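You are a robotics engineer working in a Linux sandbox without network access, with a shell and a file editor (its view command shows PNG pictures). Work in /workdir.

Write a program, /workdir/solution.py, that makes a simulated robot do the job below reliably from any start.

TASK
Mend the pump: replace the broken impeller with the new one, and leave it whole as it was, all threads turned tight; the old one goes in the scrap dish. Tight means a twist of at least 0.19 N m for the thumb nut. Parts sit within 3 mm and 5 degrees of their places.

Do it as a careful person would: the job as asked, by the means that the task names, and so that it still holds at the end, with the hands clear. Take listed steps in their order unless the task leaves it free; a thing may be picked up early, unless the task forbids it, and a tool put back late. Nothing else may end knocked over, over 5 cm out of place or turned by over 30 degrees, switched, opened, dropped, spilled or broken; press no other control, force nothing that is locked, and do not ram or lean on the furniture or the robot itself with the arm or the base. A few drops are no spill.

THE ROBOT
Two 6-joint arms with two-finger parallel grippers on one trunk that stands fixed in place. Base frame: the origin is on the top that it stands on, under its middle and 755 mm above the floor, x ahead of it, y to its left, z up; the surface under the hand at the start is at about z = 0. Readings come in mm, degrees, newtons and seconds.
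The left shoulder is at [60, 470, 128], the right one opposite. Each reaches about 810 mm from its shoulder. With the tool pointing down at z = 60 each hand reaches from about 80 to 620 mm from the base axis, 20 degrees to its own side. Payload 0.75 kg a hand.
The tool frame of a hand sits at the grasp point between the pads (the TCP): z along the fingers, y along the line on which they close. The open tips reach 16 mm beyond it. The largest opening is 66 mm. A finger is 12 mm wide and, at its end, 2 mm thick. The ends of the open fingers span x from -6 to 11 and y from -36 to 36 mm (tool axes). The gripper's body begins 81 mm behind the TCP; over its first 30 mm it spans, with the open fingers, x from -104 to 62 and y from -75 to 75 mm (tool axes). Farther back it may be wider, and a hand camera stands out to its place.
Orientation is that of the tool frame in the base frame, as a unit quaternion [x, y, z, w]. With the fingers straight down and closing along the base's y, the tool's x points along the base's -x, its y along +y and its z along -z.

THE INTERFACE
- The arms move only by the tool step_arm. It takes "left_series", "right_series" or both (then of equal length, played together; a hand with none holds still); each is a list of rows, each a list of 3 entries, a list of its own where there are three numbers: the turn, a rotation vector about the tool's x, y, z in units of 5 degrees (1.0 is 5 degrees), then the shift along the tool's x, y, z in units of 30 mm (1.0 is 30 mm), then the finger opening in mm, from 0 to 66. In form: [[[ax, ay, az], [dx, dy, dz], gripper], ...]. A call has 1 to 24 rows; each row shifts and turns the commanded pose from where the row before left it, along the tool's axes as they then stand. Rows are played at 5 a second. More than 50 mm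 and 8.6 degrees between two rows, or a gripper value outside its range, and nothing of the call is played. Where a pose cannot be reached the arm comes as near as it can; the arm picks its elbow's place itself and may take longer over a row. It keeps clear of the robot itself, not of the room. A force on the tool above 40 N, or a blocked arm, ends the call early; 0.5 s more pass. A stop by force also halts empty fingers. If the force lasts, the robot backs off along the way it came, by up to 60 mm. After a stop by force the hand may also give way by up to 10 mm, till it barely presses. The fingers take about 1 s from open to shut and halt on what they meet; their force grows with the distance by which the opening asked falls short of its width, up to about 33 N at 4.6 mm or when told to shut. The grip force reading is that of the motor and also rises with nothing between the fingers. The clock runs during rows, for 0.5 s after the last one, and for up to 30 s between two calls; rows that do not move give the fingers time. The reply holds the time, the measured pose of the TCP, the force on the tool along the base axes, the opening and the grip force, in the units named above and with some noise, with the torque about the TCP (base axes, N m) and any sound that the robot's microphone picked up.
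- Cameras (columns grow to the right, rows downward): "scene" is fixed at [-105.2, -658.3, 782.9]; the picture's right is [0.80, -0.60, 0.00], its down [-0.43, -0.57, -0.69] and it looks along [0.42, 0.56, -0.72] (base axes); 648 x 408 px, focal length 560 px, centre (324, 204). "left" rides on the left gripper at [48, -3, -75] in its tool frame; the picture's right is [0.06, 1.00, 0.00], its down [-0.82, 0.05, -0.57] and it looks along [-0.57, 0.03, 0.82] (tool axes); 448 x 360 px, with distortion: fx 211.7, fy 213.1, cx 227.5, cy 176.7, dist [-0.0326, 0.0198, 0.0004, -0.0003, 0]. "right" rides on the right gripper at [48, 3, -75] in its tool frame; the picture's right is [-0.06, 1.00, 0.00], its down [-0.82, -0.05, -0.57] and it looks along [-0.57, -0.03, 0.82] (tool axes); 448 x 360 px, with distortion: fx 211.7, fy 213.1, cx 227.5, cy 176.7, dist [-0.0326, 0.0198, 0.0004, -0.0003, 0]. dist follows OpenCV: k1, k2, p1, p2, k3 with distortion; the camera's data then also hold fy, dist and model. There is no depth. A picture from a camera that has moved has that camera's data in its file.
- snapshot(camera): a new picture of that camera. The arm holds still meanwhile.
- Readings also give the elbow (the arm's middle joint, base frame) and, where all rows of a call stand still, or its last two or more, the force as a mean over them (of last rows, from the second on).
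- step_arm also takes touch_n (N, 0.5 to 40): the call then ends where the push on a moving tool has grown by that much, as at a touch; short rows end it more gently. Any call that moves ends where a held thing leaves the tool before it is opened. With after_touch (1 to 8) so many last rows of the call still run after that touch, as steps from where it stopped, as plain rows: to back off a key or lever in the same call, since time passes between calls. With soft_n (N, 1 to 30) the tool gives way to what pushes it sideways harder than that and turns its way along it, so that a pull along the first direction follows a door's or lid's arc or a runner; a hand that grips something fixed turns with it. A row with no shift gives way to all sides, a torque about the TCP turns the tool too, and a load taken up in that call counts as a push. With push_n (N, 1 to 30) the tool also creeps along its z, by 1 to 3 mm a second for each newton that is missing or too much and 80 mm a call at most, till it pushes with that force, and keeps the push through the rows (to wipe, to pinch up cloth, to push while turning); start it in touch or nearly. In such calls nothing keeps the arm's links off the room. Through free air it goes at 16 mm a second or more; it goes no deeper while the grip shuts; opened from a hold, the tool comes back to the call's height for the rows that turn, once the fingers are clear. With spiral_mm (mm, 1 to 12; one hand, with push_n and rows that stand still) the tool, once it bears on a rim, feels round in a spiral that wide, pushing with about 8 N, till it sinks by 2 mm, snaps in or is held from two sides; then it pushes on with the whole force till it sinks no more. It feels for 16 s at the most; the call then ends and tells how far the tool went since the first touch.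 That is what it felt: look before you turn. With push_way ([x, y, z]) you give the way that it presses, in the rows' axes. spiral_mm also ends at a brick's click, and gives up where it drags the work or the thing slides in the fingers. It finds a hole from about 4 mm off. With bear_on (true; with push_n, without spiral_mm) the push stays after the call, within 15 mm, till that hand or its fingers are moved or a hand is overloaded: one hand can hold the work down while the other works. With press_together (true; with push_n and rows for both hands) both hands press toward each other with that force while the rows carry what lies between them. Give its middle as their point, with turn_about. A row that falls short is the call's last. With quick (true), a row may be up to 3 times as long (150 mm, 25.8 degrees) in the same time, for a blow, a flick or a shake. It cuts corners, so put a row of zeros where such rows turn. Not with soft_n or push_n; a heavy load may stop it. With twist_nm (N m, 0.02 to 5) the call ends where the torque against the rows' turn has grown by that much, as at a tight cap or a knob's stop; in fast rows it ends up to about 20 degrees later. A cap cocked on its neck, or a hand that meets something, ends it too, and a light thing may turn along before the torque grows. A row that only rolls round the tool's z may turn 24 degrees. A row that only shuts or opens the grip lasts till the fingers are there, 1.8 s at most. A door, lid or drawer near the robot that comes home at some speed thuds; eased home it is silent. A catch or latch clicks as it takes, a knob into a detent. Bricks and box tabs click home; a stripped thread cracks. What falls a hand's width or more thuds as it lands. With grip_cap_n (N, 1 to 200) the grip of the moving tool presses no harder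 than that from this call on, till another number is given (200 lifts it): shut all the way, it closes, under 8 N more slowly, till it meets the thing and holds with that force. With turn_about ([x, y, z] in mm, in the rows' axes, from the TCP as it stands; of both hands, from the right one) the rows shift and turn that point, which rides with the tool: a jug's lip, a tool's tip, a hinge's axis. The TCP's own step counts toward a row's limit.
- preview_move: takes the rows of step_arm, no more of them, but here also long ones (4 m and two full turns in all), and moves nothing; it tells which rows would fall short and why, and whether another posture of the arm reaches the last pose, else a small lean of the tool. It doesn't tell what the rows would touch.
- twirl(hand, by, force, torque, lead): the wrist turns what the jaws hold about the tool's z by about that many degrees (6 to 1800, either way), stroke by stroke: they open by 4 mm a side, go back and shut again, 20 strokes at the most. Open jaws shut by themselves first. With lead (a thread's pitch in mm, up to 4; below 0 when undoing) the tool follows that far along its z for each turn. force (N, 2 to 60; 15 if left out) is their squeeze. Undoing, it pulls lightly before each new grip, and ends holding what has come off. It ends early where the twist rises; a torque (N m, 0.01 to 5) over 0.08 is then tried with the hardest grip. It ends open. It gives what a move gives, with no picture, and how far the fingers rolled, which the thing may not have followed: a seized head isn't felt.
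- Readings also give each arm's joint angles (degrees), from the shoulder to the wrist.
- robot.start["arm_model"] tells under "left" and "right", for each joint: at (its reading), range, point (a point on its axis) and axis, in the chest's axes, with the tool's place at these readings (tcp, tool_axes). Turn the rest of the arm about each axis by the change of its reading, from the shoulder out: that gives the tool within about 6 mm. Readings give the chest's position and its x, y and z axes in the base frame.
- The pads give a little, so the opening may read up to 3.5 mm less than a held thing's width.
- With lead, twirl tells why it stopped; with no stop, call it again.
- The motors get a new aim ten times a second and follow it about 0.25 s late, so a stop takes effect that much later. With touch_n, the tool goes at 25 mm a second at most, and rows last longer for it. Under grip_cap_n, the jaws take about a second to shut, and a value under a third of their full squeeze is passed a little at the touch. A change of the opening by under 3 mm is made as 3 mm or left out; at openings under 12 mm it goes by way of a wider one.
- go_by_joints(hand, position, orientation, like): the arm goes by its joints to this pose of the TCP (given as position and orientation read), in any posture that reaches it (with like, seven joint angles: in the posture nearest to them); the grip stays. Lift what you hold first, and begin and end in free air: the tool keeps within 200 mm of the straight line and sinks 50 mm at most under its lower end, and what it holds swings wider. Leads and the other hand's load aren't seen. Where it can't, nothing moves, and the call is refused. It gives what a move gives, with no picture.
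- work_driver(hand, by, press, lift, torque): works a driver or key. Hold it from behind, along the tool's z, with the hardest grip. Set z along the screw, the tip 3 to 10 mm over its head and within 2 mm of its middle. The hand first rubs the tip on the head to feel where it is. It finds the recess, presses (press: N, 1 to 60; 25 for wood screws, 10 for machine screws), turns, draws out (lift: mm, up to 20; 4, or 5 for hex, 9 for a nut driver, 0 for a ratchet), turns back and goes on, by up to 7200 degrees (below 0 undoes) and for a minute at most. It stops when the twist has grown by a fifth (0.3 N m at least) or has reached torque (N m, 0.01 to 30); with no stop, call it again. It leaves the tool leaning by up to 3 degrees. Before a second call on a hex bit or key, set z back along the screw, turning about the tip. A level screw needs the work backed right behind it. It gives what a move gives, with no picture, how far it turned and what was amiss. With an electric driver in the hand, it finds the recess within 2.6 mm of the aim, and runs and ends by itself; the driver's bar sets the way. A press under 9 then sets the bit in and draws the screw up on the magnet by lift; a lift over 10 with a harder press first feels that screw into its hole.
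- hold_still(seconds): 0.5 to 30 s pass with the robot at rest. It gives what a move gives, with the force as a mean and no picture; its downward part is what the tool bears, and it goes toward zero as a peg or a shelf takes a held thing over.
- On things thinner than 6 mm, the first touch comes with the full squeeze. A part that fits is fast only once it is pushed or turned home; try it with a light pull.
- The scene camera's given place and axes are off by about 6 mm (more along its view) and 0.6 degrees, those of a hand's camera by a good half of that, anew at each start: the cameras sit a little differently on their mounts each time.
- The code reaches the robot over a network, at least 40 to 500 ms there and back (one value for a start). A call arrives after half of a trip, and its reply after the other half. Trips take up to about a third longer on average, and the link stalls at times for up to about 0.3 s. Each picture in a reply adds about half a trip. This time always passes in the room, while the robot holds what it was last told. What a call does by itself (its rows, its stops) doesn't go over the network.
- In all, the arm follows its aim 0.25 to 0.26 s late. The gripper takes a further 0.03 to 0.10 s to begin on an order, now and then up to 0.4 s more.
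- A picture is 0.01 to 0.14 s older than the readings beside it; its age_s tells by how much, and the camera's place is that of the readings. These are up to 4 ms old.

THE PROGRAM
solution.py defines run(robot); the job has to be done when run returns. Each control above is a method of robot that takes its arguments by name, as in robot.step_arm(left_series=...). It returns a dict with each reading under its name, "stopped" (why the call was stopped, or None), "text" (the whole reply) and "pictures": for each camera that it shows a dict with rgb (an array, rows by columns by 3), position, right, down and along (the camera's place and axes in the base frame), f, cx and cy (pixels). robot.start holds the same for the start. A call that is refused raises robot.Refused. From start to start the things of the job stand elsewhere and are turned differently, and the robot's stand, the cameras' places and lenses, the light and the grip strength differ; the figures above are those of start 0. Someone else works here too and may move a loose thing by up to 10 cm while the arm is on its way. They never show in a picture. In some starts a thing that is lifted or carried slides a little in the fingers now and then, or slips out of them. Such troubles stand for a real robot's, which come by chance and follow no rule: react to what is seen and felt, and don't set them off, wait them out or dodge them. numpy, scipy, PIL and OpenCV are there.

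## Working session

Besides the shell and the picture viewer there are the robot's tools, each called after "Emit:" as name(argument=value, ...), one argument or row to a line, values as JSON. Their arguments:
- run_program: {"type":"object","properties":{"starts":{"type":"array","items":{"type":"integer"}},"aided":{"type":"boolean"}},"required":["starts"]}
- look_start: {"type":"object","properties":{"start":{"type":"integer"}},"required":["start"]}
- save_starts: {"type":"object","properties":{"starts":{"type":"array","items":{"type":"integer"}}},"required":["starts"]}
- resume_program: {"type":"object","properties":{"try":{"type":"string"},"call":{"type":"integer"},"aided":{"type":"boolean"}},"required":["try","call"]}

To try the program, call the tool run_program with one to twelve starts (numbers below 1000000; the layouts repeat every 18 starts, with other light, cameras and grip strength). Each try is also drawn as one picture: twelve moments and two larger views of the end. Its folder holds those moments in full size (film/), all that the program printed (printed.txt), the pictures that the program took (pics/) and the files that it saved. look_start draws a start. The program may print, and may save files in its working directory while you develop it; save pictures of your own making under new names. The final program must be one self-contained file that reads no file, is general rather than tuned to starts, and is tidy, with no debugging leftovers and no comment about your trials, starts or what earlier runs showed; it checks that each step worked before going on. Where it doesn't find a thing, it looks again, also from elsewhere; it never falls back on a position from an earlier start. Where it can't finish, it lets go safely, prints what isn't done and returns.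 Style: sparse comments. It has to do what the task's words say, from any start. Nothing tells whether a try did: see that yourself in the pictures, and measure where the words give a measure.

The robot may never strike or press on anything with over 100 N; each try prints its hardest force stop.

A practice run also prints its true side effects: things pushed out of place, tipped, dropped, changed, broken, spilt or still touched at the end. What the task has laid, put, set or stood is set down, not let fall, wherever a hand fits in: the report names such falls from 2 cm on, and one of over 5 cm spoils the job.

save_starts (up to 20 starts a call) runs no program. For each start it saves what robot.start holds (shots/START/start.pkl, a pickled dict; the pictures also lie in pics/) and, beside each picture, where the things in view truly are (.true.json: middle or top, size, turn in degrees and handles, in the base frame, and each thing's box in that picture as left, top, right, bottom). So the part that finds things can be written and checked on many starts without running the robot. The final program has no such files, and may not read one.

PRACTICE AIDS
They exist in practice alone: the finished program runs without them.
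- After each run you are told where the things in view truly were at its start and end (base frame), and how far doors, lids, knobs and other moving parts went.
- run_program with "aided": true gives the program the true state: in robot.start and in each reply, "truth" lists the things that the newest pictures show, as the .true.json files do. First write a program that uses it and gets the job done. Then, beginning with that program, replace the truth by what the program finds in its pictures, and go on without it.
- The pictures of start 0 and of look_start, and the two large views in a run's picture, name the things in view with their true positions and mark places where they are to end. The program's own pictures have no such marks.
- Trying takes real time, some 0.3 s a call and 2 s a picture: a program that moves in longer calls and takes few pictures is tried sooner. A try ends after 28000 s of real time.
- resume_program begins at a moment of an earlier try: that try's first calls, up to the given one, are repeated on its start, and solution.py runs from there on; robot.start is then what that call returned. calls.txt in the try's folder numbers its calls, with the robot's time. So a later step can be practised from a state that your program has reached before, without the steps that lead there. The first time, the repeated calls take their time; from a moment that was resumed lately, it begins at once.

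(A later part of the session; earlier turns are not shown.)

```bash
cd /workdir/dev && cat src/c_vision.py
```

```text
TABLE, BLACK, WHITE, BRASS, STEEL, YELLOW, HOLE, BLUE, RED, PLATE, TRAY, TAN = range(12)
COLOURS = np.array([[150, 85, 50], [50, 47, 45], [195, 190, 178], [175, 125, 35], [150, 148, 142],
                    [190, 150, 30], [60, 50, 40], [35, 60, 140], [170, 45, 30], [200, 200, 200],
                    [120, 155, 180], [130, 95, 55]], float)
FINGER = np.array([[8.4, 0.2, 17.5], [-1.4, -0.2, 16.0], [-18.4, 4.7, -30.0], [17.3, 23.0, -30.0]])


class Solid:
    """An upright cylinder (size is a radius) or box (size is a pair of half widths) of a part."""

    def __init__(self, size, low, high, colour, edges="", at=np.eye(4)):
        self.size, self.low, self.high = size, low, high
        self.colour, self.edges, self.at = colour, edges, at
        self.round = np.isscalar(size)

    def moved(self, T):
        return Solid(self.size, self.low, self.high, self.colour, self.edges, T @ self.at)

    def depth(self, rays):
        """Where rays from the origin enter it."""
        eye = -self.at[:3, :3].T @ self.at[:3, 3]
        d = rays @ self.at[:3, :3]
        d = np.where(np.abs(d) < 1e-9, 1e-9, d)
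        ends = [(np.array([[self.low], [self.high]]) - eye[2]) / d[:, 2]]
        if self.round:
            a, b = d[:, 0] ** 2 + d[:, 1] ** 2, d[:, :2] @ eye[:2]
            root = np.sqrt(np.maximum(b * b - a * (eye[:2] @ eye[:2] - self.size ** 2), 0))
            ends.append(np.array([-b - root, -b + root]) / a)
        else:
            ends += [(np.array([[-h], [h]]) - eye[k]) / d[:, k] for k, h in enumerate(self.size)]
        enter, leave = np.min(ends, 1).max(0), np.max(ends, 1).min(0)
        return np.where((enter < leave) & (enter > 0), enter, np.inf)

    def outline(self, step):
        """Points and tangents on its top (t), bottom (b) and side (s) edges, seen from the origin."""
        eye = -self.at[:3, :3].T @ self.at[:3, 3]
        step *= np.linalg.norm(eye - UP * self.high)
        levels = [z for z, key in ((self.low, "b"), (self.high, "t")) if key in self.edges]
        points, tangents, lines = [np.zeros((0, 3))], [np.zeros((0, 3))], []
        if self.round:
            a = np.linspace(0, 2 * np.pi, int(np.clip(6.3 * self.size / step, 12, 160)), endpoint=False)
            for z in levels:
                points.append(np.c_[np.cos(a), np.sin(a), 0 * a] * self.size + UP * z)
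                tangents.append(np.c_[-np.sin(a), np.cos(a), 0 * a])
            half = np.degrees(np.arccos(min(1.0, self.size / np.hypot(*eye[:2]))))
            corners = [polar(self.size, bearing(eye) + s * half) for s in (-1, 1) if half > 10]
        else:
            corners = np.array([[-1, -1, 0], [1, -1, 0], [1, 1, 0], [-1, 1, 0]]) * [*self.size, 0]
            lines = [(corners[k - 1] + UP * z, corners[k] + UP * z) for k in range(4) for z in levels]
        if "s" in self.edges:
            lines += [(c + UP * self.low, c + UP * self.high) for c in corners]
        for a, b in lines:
            seen = np.linalg.norm(np.cross(b - a, unit((a + b) / 2 - eye)))
            n = int(np.clip(seen / step, 1, 80))
            points.append(a + (np.arange(n)[:, None] + 0.5) / n * (b - a))
            tangents.append(np.tile(unit(b - a), (n, 1)))
        return apply(self.at, np.vstack(points)), np.vstack(tangents) @ self.at[:3, :3].T


def placed(solids, T):
    return [solid.moved(T) for solid in solids]


def cast(solids, rays, backdrop=TABLE):
    depths = np.array([solid.depth(rays) for solid in solids] + [np.full(len(rays), 1e6)])
    return depths.min(0), np.array([s.colour for s in solids] + [backdrop])[depths.argmin(0)]


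def tone(rgb):
    """Brightness and two colour contrasts, on a log scale."""
    r, g, b = np.moveaxis(np.log(rgb + 20.0), -1, 0)
    return np.stack([(r + g + b) / 6, r - b, 2 * g - r - b], -1)


def ramp(x, none, full):
    return np.clip((x - none) / (full - none), 0, 1)


def likeness(rgb):
    """How much each pixel looks like each colour, from 0 to 1."""
    rgb = cv2.GaussianBlur(rgb, (0, 0), 0.7)
    _, warm, green = np.moveaxis(tone(rgb), -1, 0)
    hue, chroma, light = np.degrees(np.arctan2(green, warm)), np.hypot(warm, green), rgb.max(2)
    table = ramp(hue, -28, -22) * ramp(hue, 8, 3) * ramp(chroma, 0.2, 0.3)
    wood = np.median(np.r_[hue[table > 0.5], np.full(5000, -9.0)])
    return {TABLE: table,
            BLACK: ramp(light, 180, 110) * ramp(chroma, 0.45, 0.3),
            WHITE: ramp(light, 80, 120) * ramp(chroma, 0.6, 0.4) * ramp(warm, -0.08, 0.02),
            BRASS: ramp(hue, 10, 18) * ramp(hue, 80, 65) * ramp(chroma, 0.35, 0.6),
            TAN: ramp(hue - wood, 3, 11) * ramp(hue, 35, 25) * ramp(chroma, 0.3, 0.45),
            RED: ramp(hue, -20, -27) * ramp(green, -0.2, -0.35) * (warm > 0),
            BLUE: ramp(warm, -0.25, -0.55),
            TRAY: ramp(warm, 0.02, -0.06) * ramp(light, 45, 65)}


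class View:
    """A picture with its camera."""

    def __init__(self, picture):
        self.rgb = np.asarray(picture["rgb"], np.float32)
        axes = np.column_stack([picture["right"], picture["down"], picture["along"]])
        self.stated = frame(picture["position"], rot(rotvec(axes)))
        self.pose = self.stated
        self.focal = np.array([picture["f"], picture.get("fy", picture["f"])])
        self.centre = np.array([picture["cx"], picture["cy"]]) - 0.5
        self.lens = picture.get("dist", np.zeros(5))
        self.size = np.array(self.rgb.shape[1::-1])
        self.hidden = np.zeros(self.rgb.shape[:2], bool)

    @cached_property
    def warmth(self):
        return ndimage.gaussian_filter(tone(self.rgb)[..., 1], 0.7)

    @cached_property
    def likeness(self):
        return likeness(self.rgb)

    def patch(self, colour, pixel):
        """The likeness to a colour; brass also mirrors the table around the pixel, in a deeper shade."""
        if colour != BRASS:
            return self.likeness[colour]
        around = self.sample(pixel + np.array([polar(32, angle)[:2] for angle in range(0, 360, 10)]), self.warmth)
        return np.maximum(self.likeness[colour], ramp(self.warmth - np.percentile(around, 80), 0.08, 0.25))

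    def plan(self, colour, cells, z=0.0):
        """The likeness to a colour at a map's cells on a level; NaN where they aren't seen."""
        points = apply(inv(self.pose), cells + UP * z)
        pixels = self.pixels(points)
        seen = self.shows(pixels) & (points[..., 2] > 0.55 * np.linalg.norm(points, axis=-1))
        return np.where(seen, self.sample(pixels, self.likeness[colour])[..., 0], np.nan)

    def backdrop(self, pose, radius):
        """The colour that prevails around a place."""
        ring = np.array([pose[:3, 3] + polar(radius + 5, angle) for angle in range(0, 360, 15)])
        return max((TABLE, TRAY, RED, BLACK, WHITE), key=lambda colour: np.nansum(self.plan(colour, ring)))

    def distort(self, xy):
        k1, k2, p1, p2, k3 = self.lens
        x, y = xy[..., 0], xy[..., 1]
        r = np.minimum(x * x + y * y, 3.0)
        gain = 1 + r * (k1 + r * (k2 + r * k3))
        return np.stack([x * gain + 2 * p1 * x * y + p2 * (r + 2 * x * x),
                         y * gain + 2 * p2 * x * y + p1 * (r + 2 * y * y)], -1)

    def pixels(self, points):
        """Projects points given in the camera's frame."""
        return self.distort(points[..., :2] / np.maximum(points[..., 2:], 1.0)) * self.focal + self.centre

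    def project(self, points):
        return self.pixels(apply(inv(self.pose), points))

    def rays(self, pixels):
        seen = (np.asarray(pixels, float) - self.centre) / self.focal
        xy = seen
        for _ in range(5):
            xy = xy + seen - self.distort(xy)
        return np.concatenate([xy, np.ones_like(xy[..., :1])], -1)

    def on_level(self, pixels, z):
        d = self.rays(pixels) @ self.pose[:3, :3].T
        return self.pose[:3, 3] + d * (z - self.pose[2, 3]) / np.minimum(d[..., 2:], -0.02)

    def sample(self, pixels, image=None):
        image = np.atleast_3d(self.rgb if image is None else image)
        where = [pixels[..., 1], pixels[..., 0]]
        return np.stack([ndimage.map_coordinates(image[..., k], where, order=1, mode="nearest")
                         for k in range(image.shape[2])], -1)

    def inside(self, pixels, border=4):
        return np.all((pixels > border) & (pixels < self.size - 1 - border), -1)

    def shows(self, pixels):
        x, y = np.moveaxis(np.clip(pixels, 0, self.size - 1).astype(int), -1, 0)
        return self.inside(pixels) & ~self.hidden[y, x]

    def hide_fingers(self, mount, width, margin=3):
        front, inner, heel, outer = FINGER
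        heel, shoulder = inner + 1.6 * (heel - inner), front + 0.75 * (outer - front)
        corners = np.array([front, inner, heel, heel + [0, 90, 0], shoulder + [0, 90, 0], shoulder, front])
        rim = np.vstack([np.linspace(a, b, 8) for a, b in zip(corners, corners[1:])]) + [0, width / 2, 0]
        mask = np.zeros(self.rgb.shape[:2], np.uint8)
        for side in (-1, 1):
            cv2.fillPoly(mask, [self.pixels(apply(inv(mount), rim * [1, side, 1])).round().astype(np.int32)], 1)
        self.hidden = ndimage.binary_dilation(mask, iterations=margin)

    def find_edges(self, pixels, normals, before, after, reach):
        """Looks along the normals for the step between two colours: places and weights."""
        offsets = np.arange(-reach - 3, reach + 3.01, 0.5)
        line = pixels[:, None] + offsets[:, None] * normals[:, None]
        along = normals[:, None, ::-1] * [-0.9, 0.9]
        colour = (self.sample(line - along) + self.sample(line) + self.sample(line + along)) / 3
        level = np.einsum("nkc,nc->nk", tone(colour), unit(tone(COLOURS[after]) - tone(COLOURS[before])))
        rise = level[:, 8:-4] - level[:, 4:-8]
        rows = np.arange(len(pixels))
        index = (rise * np.exp(-0.6 * (offsets[6:-6] / reach) ** 2)).argmax(1)
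        strength, index = rise[rows, index], index + 6
        for _ in range(2):
            window = colour[rows[:, None], np.clip(index[:, None] + np.arange(-4, 5), 0, len(offsets) - 1)]
            step = window[:, -1] - window[:, 0]
            slope = np.maximum(np.einsum("nkc,nc->nk", np.diff(window, axis=1), unit(step)), 0) ** 2
            offset = offsets[index] + slope @ (np.arange(8) / 2 - 1.75) / (slope.sum(1) + 1e-9)
            index = np.clip(np.round(2 * (offset - offsets[0])).astype(int), 0, len(offsets) - 1)
        weight = np.clip((strength - 0.03) / 0.1, 0, 1) * np.clip(np.linalg.norm(step, axis=1) / 30, 0, 1)
        return pixels + offset[:, None] * normals, weight

    def normals(self, points, tangents):
        return unit(self.pixels(points + 0.1 * tangents) - self.pixels(points))[:, ::-1] * [1, -1]

    def contour(self, solids, around, backdrop, clear=2.5):
        """Visible edge points of solids in the camera's frame, with the colours on either side."""
        points, tangents = map(np.vstack, zip(*[s.outline(2.2 / self.focal[0]) for s in solids if s.edges]))
        keep = (points[:, 2] > 20) & self.shows(self.pixels(points))
        points, tangents = points[keep], tangents[keep]
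        scene = solids + around
        keep = cast(scene, points / points[:, 2:])[0] > points[:, 2] - 0.5
        points, normals = points[keep], self.normals(points[keep], tangents[keep])
        probes = self.pixels(points) + np.array([-clear, -0.3, 0.3, clear])[:, None, None] * normals
        far, before, after, beyond = cast(scene, self.rays(probes).reshape(-1, 3), backdrop)[1].reshape(4, -1)
        keep = (far == before) & (after == beyond) & (COLOURS[before] != COLOURS[after]).any(1)
        return points[keep], normals[keep], before[keep], after[keep]


class Fit:
    """Moves a part's pose, within a spread, till its outline lies on the edges in the views."""

    def __init__(self, views, solids, guess, spread, around=(), backdrop=TABLE, reaches=(8, 5, 3, 2, 2), clear=2.5):
        self.pose, self.score, self.count, self.marks = guess, 0.0, 0, []
        self.information = np.zeros((6, 6))
        prior = np.diag(1 / np.array(spread, float) ** 2)
        for reach in reaches:
            self.marks = []
            for view in views:
                T = inv(view.pose) @ self.pose
                points, normals, before, after = view.contour(
                    placed(solids, T), placed(around, inv(view.pose)), backdrop, clear)
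                if len(points):
                    found, weight = view.find_edges(view.pixels(points), normals, before, after, reach)
                    self.marks.append((view, apply(inv(T), points), normals, found, weight))
            if not self.marks:
                return
            weight = np.concatenate([mark[4] for mark in self.marks])
            for _ in range(4):
                misses = self.misses(self.pose)
                J = np.column_stack([(self.misses(self.pose @ nudge(0.02 * e)) - misses) / 0.02 for e in np.eye(6)])
                w = weight / (1 + (4 * misses / reach) ** 2) / (0.4 * reach) ** 2
                self.information = J.T @ (w[:, None] * J)
                away = gap(inv(guess) @ self.pose, np.eye(4))
                self.pose = self.pose @ nudge(-np.linalg.solve(self.information + prior, J.T @ (w * misses) + prior @ away))
        self.good = weight * (np.abs(self.misses(self.pose)) < 1.0)
        self.count, self.score = self.good.sum(), self.good.mean()

    def misses(self, pose):
        return np.concatenate([((view.project(apply(pose, points)) - found) * normals).sum(1)
                               for view, points, normals, found, _ in self.marks])


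def grid(centre, radius, step):
    span = np.arange(-radius, radius + step / 2, step)
    return np.stack(np.meshgrid(centre[0] + span, centre[1] + span, [0.0], indexing="ij"), -1)[:, :, 0]


def search(view, marks, guess, radius, turn=0.0, count=3):
    """The places within radius and turn of a guess where the marks' colours match best."""
    step, margin = 2.0 if radius < 100 else 3.0, 48
    cells = grid(guess[:3, 3], radius + margin * step, step)
    plans = {key: ndimage.gaussian_filter(np.nan_to_num(view.plan(key[0], cells, guess[2, 3] + key[1]), nan=0.3), 0.8)
             for key in {(colour, point[2]) for colour, point, _ in marks}}
    yaws = bearing(guess[:2, 0]) + np.arange(-turn, turn + 1, 5.0)
    cells = cells[margin:-margin, margin:-margin]
    scores = np.zeros((len(yaws), len(cells), len(cells)), np.float32)
    for score, R in zip(scores, map(rz, yaws)):
        for colour, point, weight in marks:
            i, j = margin + np.round(R @ point / step).astype(int)[:2]
            score += weight * plans[colour, point[2]][i:i + len(cells), j:j + len(cells)]
    scores /= sum(weight for *_, weight in marks if weight > 0)
    found = []
    for _ in range(count):
        k, i, j = np.unravel_index(scores.argmax(), scores.shape)
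        found.append((float(scores[k, i, j]), frame(cells[i, j] + UP * guess[2, 3], rz(yaws[k]))))
        near = np.linalg.norm(cells - cells[i, j], axis=-1) < 15
        scores[(np.abs(wrap(yaws - yaws[k])) < 30)[:, None, None] & near] = -1
    return found


def finger_outline(view, mount):
    """Points on the fingers' outline in the tool's frame, and their outward normals in the picture."""
    front, inner, heel, outer = FINGER + [0, view.width / 2, 0]
    points, tangents = [], []
    for side in (-1, 1):
        for a, b, first, last, n in ((front, inner, 0.2, 0.8, 8), (inner, heel, 0.05, 0.95, 24), (outer, front, 0.4, 0.92, 16)):
            points.append((a + np.linspace(first, last, n)[:, None] * (b - a)) * [1, side, 1])
            tangents.append(np.tile(unit(a - b) * [side, 1, side], (n, 1)))
    points = np.vstack(points)
    return points, view.normals(apply(inv(mount), points), np.vstack(tangents) @ mount[:3, :3])
```

```bash
cd /workdir/dev && cat src/d_parts.py src/e_hand.py
```

```text
STUD_ANGLES = (0, 115, -115)
STUDS = [polar(52, angle) for angle in STUD_ANGLES]
FLANGE_Z, SHAFT_TOP, STUD_TOP, PUMP_TOP, TRAY_Z, DISH_Z = 56.0, 84.0, 103.0, 124.0, 6.0, 4.0


def spots(colour, radius, z, weight, count=6, centre=np.zeros(3)):
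    """Marks on a circle where a colour is (or, with a weight under 0, is not) to be seen."""
    return [(colour, centre + polar(radius, 360 * (k + 0.5) / count) + UP * z, weight / count) for k in range(count)]


@dataclass(eq=False)
class Part:
    """A part's shape (mm, from the middle of its foot), its seat in the pump and how it is gripped."""
    name: str
    solids: list
    marks: list
    seat: np.ndarray
    radius: float
    height: float
    grip: tuple
    width: float
    opening: float
    period: float = 0.0
    phase: float = 0.0
    waist: float = 0.0
    rests: tuple = (0,)

    def waist_height(self, slant):
        """How high the waist is when the part lies with its axis at this slant."""
        sin, cos = abs(np.sin(np.radians(slant))), np.cos(np.radians(slant))
        return max(s.size * sin + (self.waist - z) * cos for s in self.solids if s.round for z in (s.low, s.high))

    def resting(self, waist, yaw, slant):
        return frame(waist, rz(yaw) @ rot((0, slant, 0)) @ rz(45)) @ frame(-UP * self.waist)


def impeller(colour):
    vanes = [Solid((21, 1.2), 2.7, 16.5, colour, "ts", frame(R=rz(angle))) for angle in (0, 90)]
    return [Solid(21, 0, 2.7, colour, "t"), Solid(7, 2.7, 20, colour), Solid(3.4, -0.01, 20.01, HOLE, "tb")] + vanes


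def housing():
    outlet = frame((0, 0, 20.5), rot((0, -90, 0)))
    solids = [Solid(32, 0, 40, WHITE, "tbs"), Solid(15, 40, 68, WHITE, "t"), Solid(16.2, 40, 63, WHITE),
              Solid(11, 67.99, 68.01, HOLE, "t"), Solid(10.5, 20, 53, WHITE, "s", outlet), Solid(11.7, 53, 64, WHITE, "", outlet)]
    for angle, stud in zip(STUD_ANGLES, STUDS):
        solids += [Solid(9, 2, 40, WHITE, "ts", frame(stud)), Solid((10, 2), 4, 36, WHITE, "", frame(0.7 * stud, rz(angle)))]
    return solids


MOTOR = [Solid((68, 75), 0, 6, PLATE, "t"), Solid(63, 50, FLANGE_Z, BLACK, "tbs"), Solid(45, 6, 50, BLACK),
         Solid((21, 36), 6, 44, YELLOW, at=frame((-41, 0, 0))), Solid(27.5, FLANGE_Z, 58.6, RED, "tb")]
MOTOR += [Solid(3, FLANGE_Z, STUD_TOP - 7, BLACK, at=frame(stud)) for stud in STUDS]
MOTOR += [Solid(3, STUD_TOP - 7, STUD_TOP, STEEL, "s", frame(stud)) for stud in STUDS]

HOUSING = Part("housing", housing(),
               spots(WHITE, 24, 40, 2, 10) + spots(WHITE, 13, 68, 1) + spots(WHITE, 44, 40, -1.5, 6)
               + spots(WHITE, 4, 30, 0.5, 3, polar(52, 180)) + sum((spots(WHITE, 6, 40, 0.7, 4, stud) for stud in STUDS), []),
               frame(UP * FLANGE_Z), radius=64, height=68, grip=(2.5, 66), width=29, opening=50, period=360)
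NUTS = [Part("thumb nut", [Solid(12.6, 5.6, 16, BRASS, "tb"), Solid(8, 0, 5.6, BRASS), Solid(3.35, -0.01, 16.01, HOLE, "tb")],
             spots(BRASS, 8, 16, 1, 8) + spots(BRASS, 21, 16, -0.6, 8),
             frame(stud + UP * 96), radius=13, height=16, grip=(0, 22), width=22, opening=36, period=45, phase=22.5,
             waist=10.8, rests=(0, 50, 90, 180)) for stud in STUDS]
CAP = Part("shaft cap", [Solid(8, 0, 12.7, BLUE, "tbs"), Solid(6.7, 12.7, 14, BLUE, "t"), Solid(3.2, -0.01, 1, HOLE, "b")],
           spots(BLUE, 4, 14, 1) + spots(BLUE, 15, 14, -0.6, 8),
           frame(UP * 76), radius=8, height=14, grip=(2.5, 19), width=15, opening=30, waist=7, rests=(0, 90, 180))
OLD = Part("broken impeller", impeller(TAN), spots(TAN, 14, 5, 1, 12) + spots(TAN, 29, 5, -0.8, 12),
           frame(UP * FLANGE_Z), radius=21, height=20, grip=(2.5, 23.5), width=15, opening=36, period=90, phase=45,
           waist=1.4, rests=(0, 120, 180))
NEW = Part("new impeller", impeller(WHITE), spots(WHITE, 14, 5, 1, 12) + spots(WHITE, 30, 5, -0.8, 12),
           frame(UP * FLANGE_Z), radius=21, height=20, grip=(2.5, 23), width=40, opening=56, period=90,
           waist=1.4, rests=(0, 120, 180))


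def pump_solids(fitted):
    return MOTOR + [solid.moved(part.seat) for part in fitted for solid in part.solids if solid.round or part is HOUSING]


def pump_marks(fitted):
    marks = spots(BLACK, 45, FLANGE_Z, 1.5, 6)
    marks += [(WHITE, np.array([x, y, 6.0]), 0.2) for x in (-61, 61) for y in (-68, 68)]
    if HOUSING not in fitted:
        return marks + spots(RED, 26, 59, 4, 16) + spots(RED, 15, 59, -2) + spots(RED, 38, 59, -2)
    for part in (HOUSING, *NUTS):
        if part in fitted:
            marks += [(colour, apply(part.seat, point), weight) for colour, point, weight in part.marks
                      if part is not HOUSING or np.hypot(*point[:2]) < 45 or point[2] < 40]
    return marks


def align_vanes(view, pose):
    """Turns an impeller's pose to where its vanes show as ridges."""
    angles = np.arange(0.0, 360.0, 1.5)
    turns = np.array([rz(angle) for angle in angles])
    strips = np.array([[[r, side, 16.5] for r in np.arange(9.0, 19.0)] for side in (-2.2, 0.0, 2.2)])
    pixels = view.project(apply(pose, np.einsum("aij,skj->aski", turns, strips)))
    before, on, after = np.moveaxis(tone(view.sample(pixels))[..., 0], 1, 0)
    ridge = np.clip(on - np.maximum(before, after), 0, 0.05) * view.shows(pixels[:, 1])
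    score = ndimage.gaussian_filter1d(ridge.sum(1).reshape(4, -1).sum(0), 2, mode="wrap")
    return pose @ frame(R=rz(wrap(angles[score.argmax()], 90)))


def silhouette_match(views, part, pose):
    """Shifts a pose till the part's silhouette lies on the patch of its colour; returns their overlap too."""
    span = np.linspace(-1, 1, 33) * (part.radius + 14)
    for _ in range(2):
        normal, pull, overlaps = np.zeros((3, 3)), np.zeros(3), []
        for view in views:
            middle = apply(inv(view.pose) @ pose, UP * part.height / 2)
            rays = (middle + np.stack(np.meshgrid(span, span, [0.0]), -1).reshape(-1, 3)) / middle[2]
            rays = rays[view.shows(view.pixels(rays))]
            model = cast(placed(part.solids, inv(view.pose) @ pose), rays)[0] < 1e5
            seen = view.sample(view.pixels(rays), view.patch(part.solids[0].colour, view.pixels(middle)))[:, 0]
            overlaps.append(np.minimum(model, seen).sum() / (np.maximum(model, seen).sum() + 1))
            if model.any() and seen.any():
                miss = view.pose[:3, :3] @ (seen @ rays / seen.sum() - rays[model].mean(0)) * middle[2]
                along = view.pose[:3, :3] @ unit(middle)
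                across = np.eye(3) - np.outer(along, along)
                normal, pull = normal + across, pull + across @ miss
        pose = shifted(pose, np.linalg.solve(normal + 0.01 * np.eye(3), pull))
    return float(np.mean(overlaps)), pose
CELL = 5.0
CELLS = grid((300, -150), 600, CELL)
FLATS = 22.85


def cells_from(pose):
    return np.linalg.norm(CELLS[..., :2] - pose[:2, 3], axis=-1)


class Hand(Arm):
    """An arm with its camera and its load; it calibrates itself on what it sees."""

    def __init__(self, robot, side):
        super().__init__(robot, side)
        self.stated_mount = inv(self.nominal(self.q)) @ View(robot.start["pictures"][side]).stated
        self.mount = self.stated_mount
        self.sightings = []
        self.load, self.held, self.lost = None, None, None
        self.floor = None

    def send(self, rows, aim, **options):
        stopped = super().send(rows, aim, **options)
        if self.load and self.width < 0.5 * self.load.width:
            self.lost, self.load = self.load, None
            raise Trouble(f"the {self.lost.name} slipped out")
        return stopped

    def load_solids(self):
        return placed(self.load.solids, self.pose @ self.held) if self.load else []

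    def grip_pose(self, part, pose, heading):
        ahead, height = part.grip
        return hand_pose(pose[:3, 3] + polar(ahead, heading) + UP * height, heading)

    def take(self, part, pose):
        """Shuts on a part that stands at this pose; the pads centre it and set it square."""
        if part.period < 90:
            pose = frame(pose[:3, 3], rz(self.heading - part.phase))
        held = inv(self.pose) @ pose
        self.grip(0)
        if part not in NUTS or np.abs(held[:3, 3] - [0, 0, 22]).max() > 2: note(self, "take", part.name, held[:3, 3])  #D
        if not part.width - 3 < self.width < part.width + 4:
            self.grip(part.opening)
            return False
        upright = np.degrees(np.arctan2(held[1, 2], -held[2, 2]))
        self.load, self.held = part, frame(held[:3, 3] * [1, 0, 1], rot((-upright, 0, 0)) @ held[:3, :3])
        return True

    def take_flats(self, nut, pose):
        """Shuts on a nut's flats; a grip on its corners is wider, and would let it roll aside."""
        for turn in (15, 15, 22.5, 15, 15):
            if not self.take(nut, pose):
                return False
            if self.width < FLATS:
                return True
            note(self, "corners")  #D
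            self.release(32)
            self.roll(self.q[5] - np.copysign(turn, self.q[5]))
        return self.take(nut, pose)

    def centre(self, nut):
        """Grips a nut anew across the first grip, which brings it onto the wrist's axis."""
        pose = self.pose @ self.held
        self.release(nut.opening)
        self.roll(self.q[5] - np.copysign(90, self.q[5]))
        if not self.take_flats(nut, pose):
            raise Trouble("the thumb nut couldn't be gripped again")

    def release(self, opening):
        self.load = None
        self.grip(opening)

    def check_load(self, view, around):
        """Measures where the load sits between the fingers."""
        part, tool = self.load, self.actual(view.q)
        yaw = 3.0 if part.period >= 90 else 0.01
        spread = (0.05, 0.5, 1) if part in NUTS else (1, 0.5, 0.1)
        fit = Fit([view], part.solids, tool @ self.held, (*spread, 0.1, 0.3, yaw), around, reaches=(4, 3, 2, 2))
        free = Fit([view], part.solids, tool @ self.held, (4, 1, 4, 1, 5, yaw), around)
        note(self, "in hand", part.name, *[x for f in (fit, free) for x in (round(f.count), f.score, gap(inv(tool) @ f.pose, self.held).round(1))])  #D
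        if free.count > 1.2 * fit.count:
            fit = free
        if fit.score > 0.4:
            self.held = inv(tool) @ fit.pose

    def look(self):
        view = View(self.robot.snapshot(camera=self.side)["pictures"][self.side])
        q = self.solve(view.stated @ inv(self.stated_mount), self.q, self.nominal)
        view.q, view.width = self.q if q is None else q, self.width
        return self.locate(view)

    def locate(self, view):
        view.pose = self.actual(view.q) @ self.mount
        view.hide_fingers(self.mount, view.width)
        return view

    def fit_mount(self, views):
        """Finds where the camera sits from the fingers' outline."""
        shifts = np.mgrid[-12:13:1.5, -12:13:1.5, -15:16:1.5].reshape(3, -1).T
        score = -np.sum(shifts ** 2, 1) / 50 * len(views)
        for view in views:
            dark = np.clip((125 - view.rgb.max(2)) / 30, 0, 1) * np.clip((35 - view.rgb[..., 0] + view.rgb[..., 2]) / 15, 0, 1)
            points, normals = finger_outline(view, self.stated_mount)
            pixels = view.pixels(apply(inv(self.stated_mount), points) - shifts[:, None])
            for side in (-1, 1):
                score -= side * view.sample(pixels + 2.5 * side * normals, ndimage.gaussian_filter(dark, 1.5)).sum((1, 2))
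        x = np.r_[shifts[score.argmax()], 0, 0, 0]
        for reach in (5, 3, 2):
            marks = []
            for view in views:
                mount = self.stated_mount @ nudge(x)
                points, normals = finger_outline(view, mount)
                colours = np.ones(len(points), int)
                found, weight = view.find_edges(view.pixels(apply(inv(mount), points)), normals, BLACK * colours, WHITE * colours, reach)
                marks.append((view, points, normals, found, np.sqrt(weight) * view.inside(found)))

            def misses(x):
                back = inv(self.stated_mount @ nudge(x))
                return np.concatenate([((view.pixels(apply(back, points)) - found) * normals).sum(1) * weight
                                       for view, points, normals, found, weight in marks] + [x / [6, 6, 6, 0.3, 0.3, 0.3]])

            x = least_squares(misses, x, loss="cauchy", f_scale=reach / 4).x
        self.mount = self.finger_mount = self.stated_mount @ nudge(x)
        return np.mean(np.abs(misses(x)) < 1)

    def map_floor(self, views):
        """Marks how far each cell lies inside (or, under 0, outside) the bare table and the tray."""
        table = np.array([self.locate(view).plan(TABLE, CELLS) for view in views])
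        tray = np.array([view.plan(TRAY, CELLS, 16) for view in views])
        self.floor = {}
        for colour, bare in ((TABLE, (table > 0.5).any(0)), (TRAY, np.nansum(tray, 0) > 0.5 * np.isfinite(tray).sum(0))):
            bare = ndimage.binary_opening(ndimage.binary_closing(bare), iterations=3)
            bare = ndimage.binary_fill_holes(bare) if colour == TRAY else bare
            self.floor[colour] = CELL * (ndimage.distance_transform_edt(bare) - ndimage.distance_transform_edt(~bare))

    def on_floor(self, pose):
        if self.floor is None:
            return True
        cell = np.unravel_index(cells_from(pose).argmin(), CELLS.shape[:2])
        return max(inside[cell] for inside in self.floor.values()) > -20

    def sight(self, view, fit, centre):
        """Keeps a sighting of the fixed landmark."""
        about = np.eye(6)
        about[:3, 3:] = np.radians(np.cross(np.eye(3), -np.asarray(centre, float)))
        covariance = about @ np.linalg.inv(fit.information + 1e-3 * np.eye(6)) @ about.T
        covariance += np.diag([0.15, 0.15, 0.15, 0.05, 0.05, 0.05]) ** 2
        whiten = np.linalg.cholesky(np.linalg.inv(covariance)).T
        self.sightings.append((view.q, inv(view.pose) @ fit.pose @ frame(centre), frame(centre), whiten))

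    def calibrate(self, landmark, level):
        """Fits the arm's errors, the camera's mount and the landmark's place to the sightings."""
        def unpack(x):
            return x[:11], self.finger_mount @ nudge(x[11:17]), frame((x[17], x[18], level), rz(x[19]))

        def misses(x):
            errors, mount, place = unpack(x)
            out = [errors / [2, 1.5, 1.5, 4, 4, 4, 8, 8, 8, 0.5, 0.5], x[11:17] / [1, 1, 1, 0.3, 0.3, 0.3]]
            out.append(gap(inv(self.finger_mount) @ mount, np.eye(4))[2:3] / 0.5)
            for q, seen, centre, whiten in self.sightings:
                out.append(whiten @ gap(inv(place @ centre) @ self.actual(q, errors) @ mount @ seen, np.eye(4)))
            return np.concatenate(out)

        x = np.r_[self.errors, gap(inv(self.finger_mount) @ self.mount, np.eye(4)), landmark[:2, 3], bearing(landmark[:2, 0])]
        result = least_squares(misses, x, loss="soft_l1", f_scale=2.0, max_nfev=15)
        self.errors, self.mount, landmark = unpack(result.x)
        self.residual = result.fun  #D
        return landmark
```

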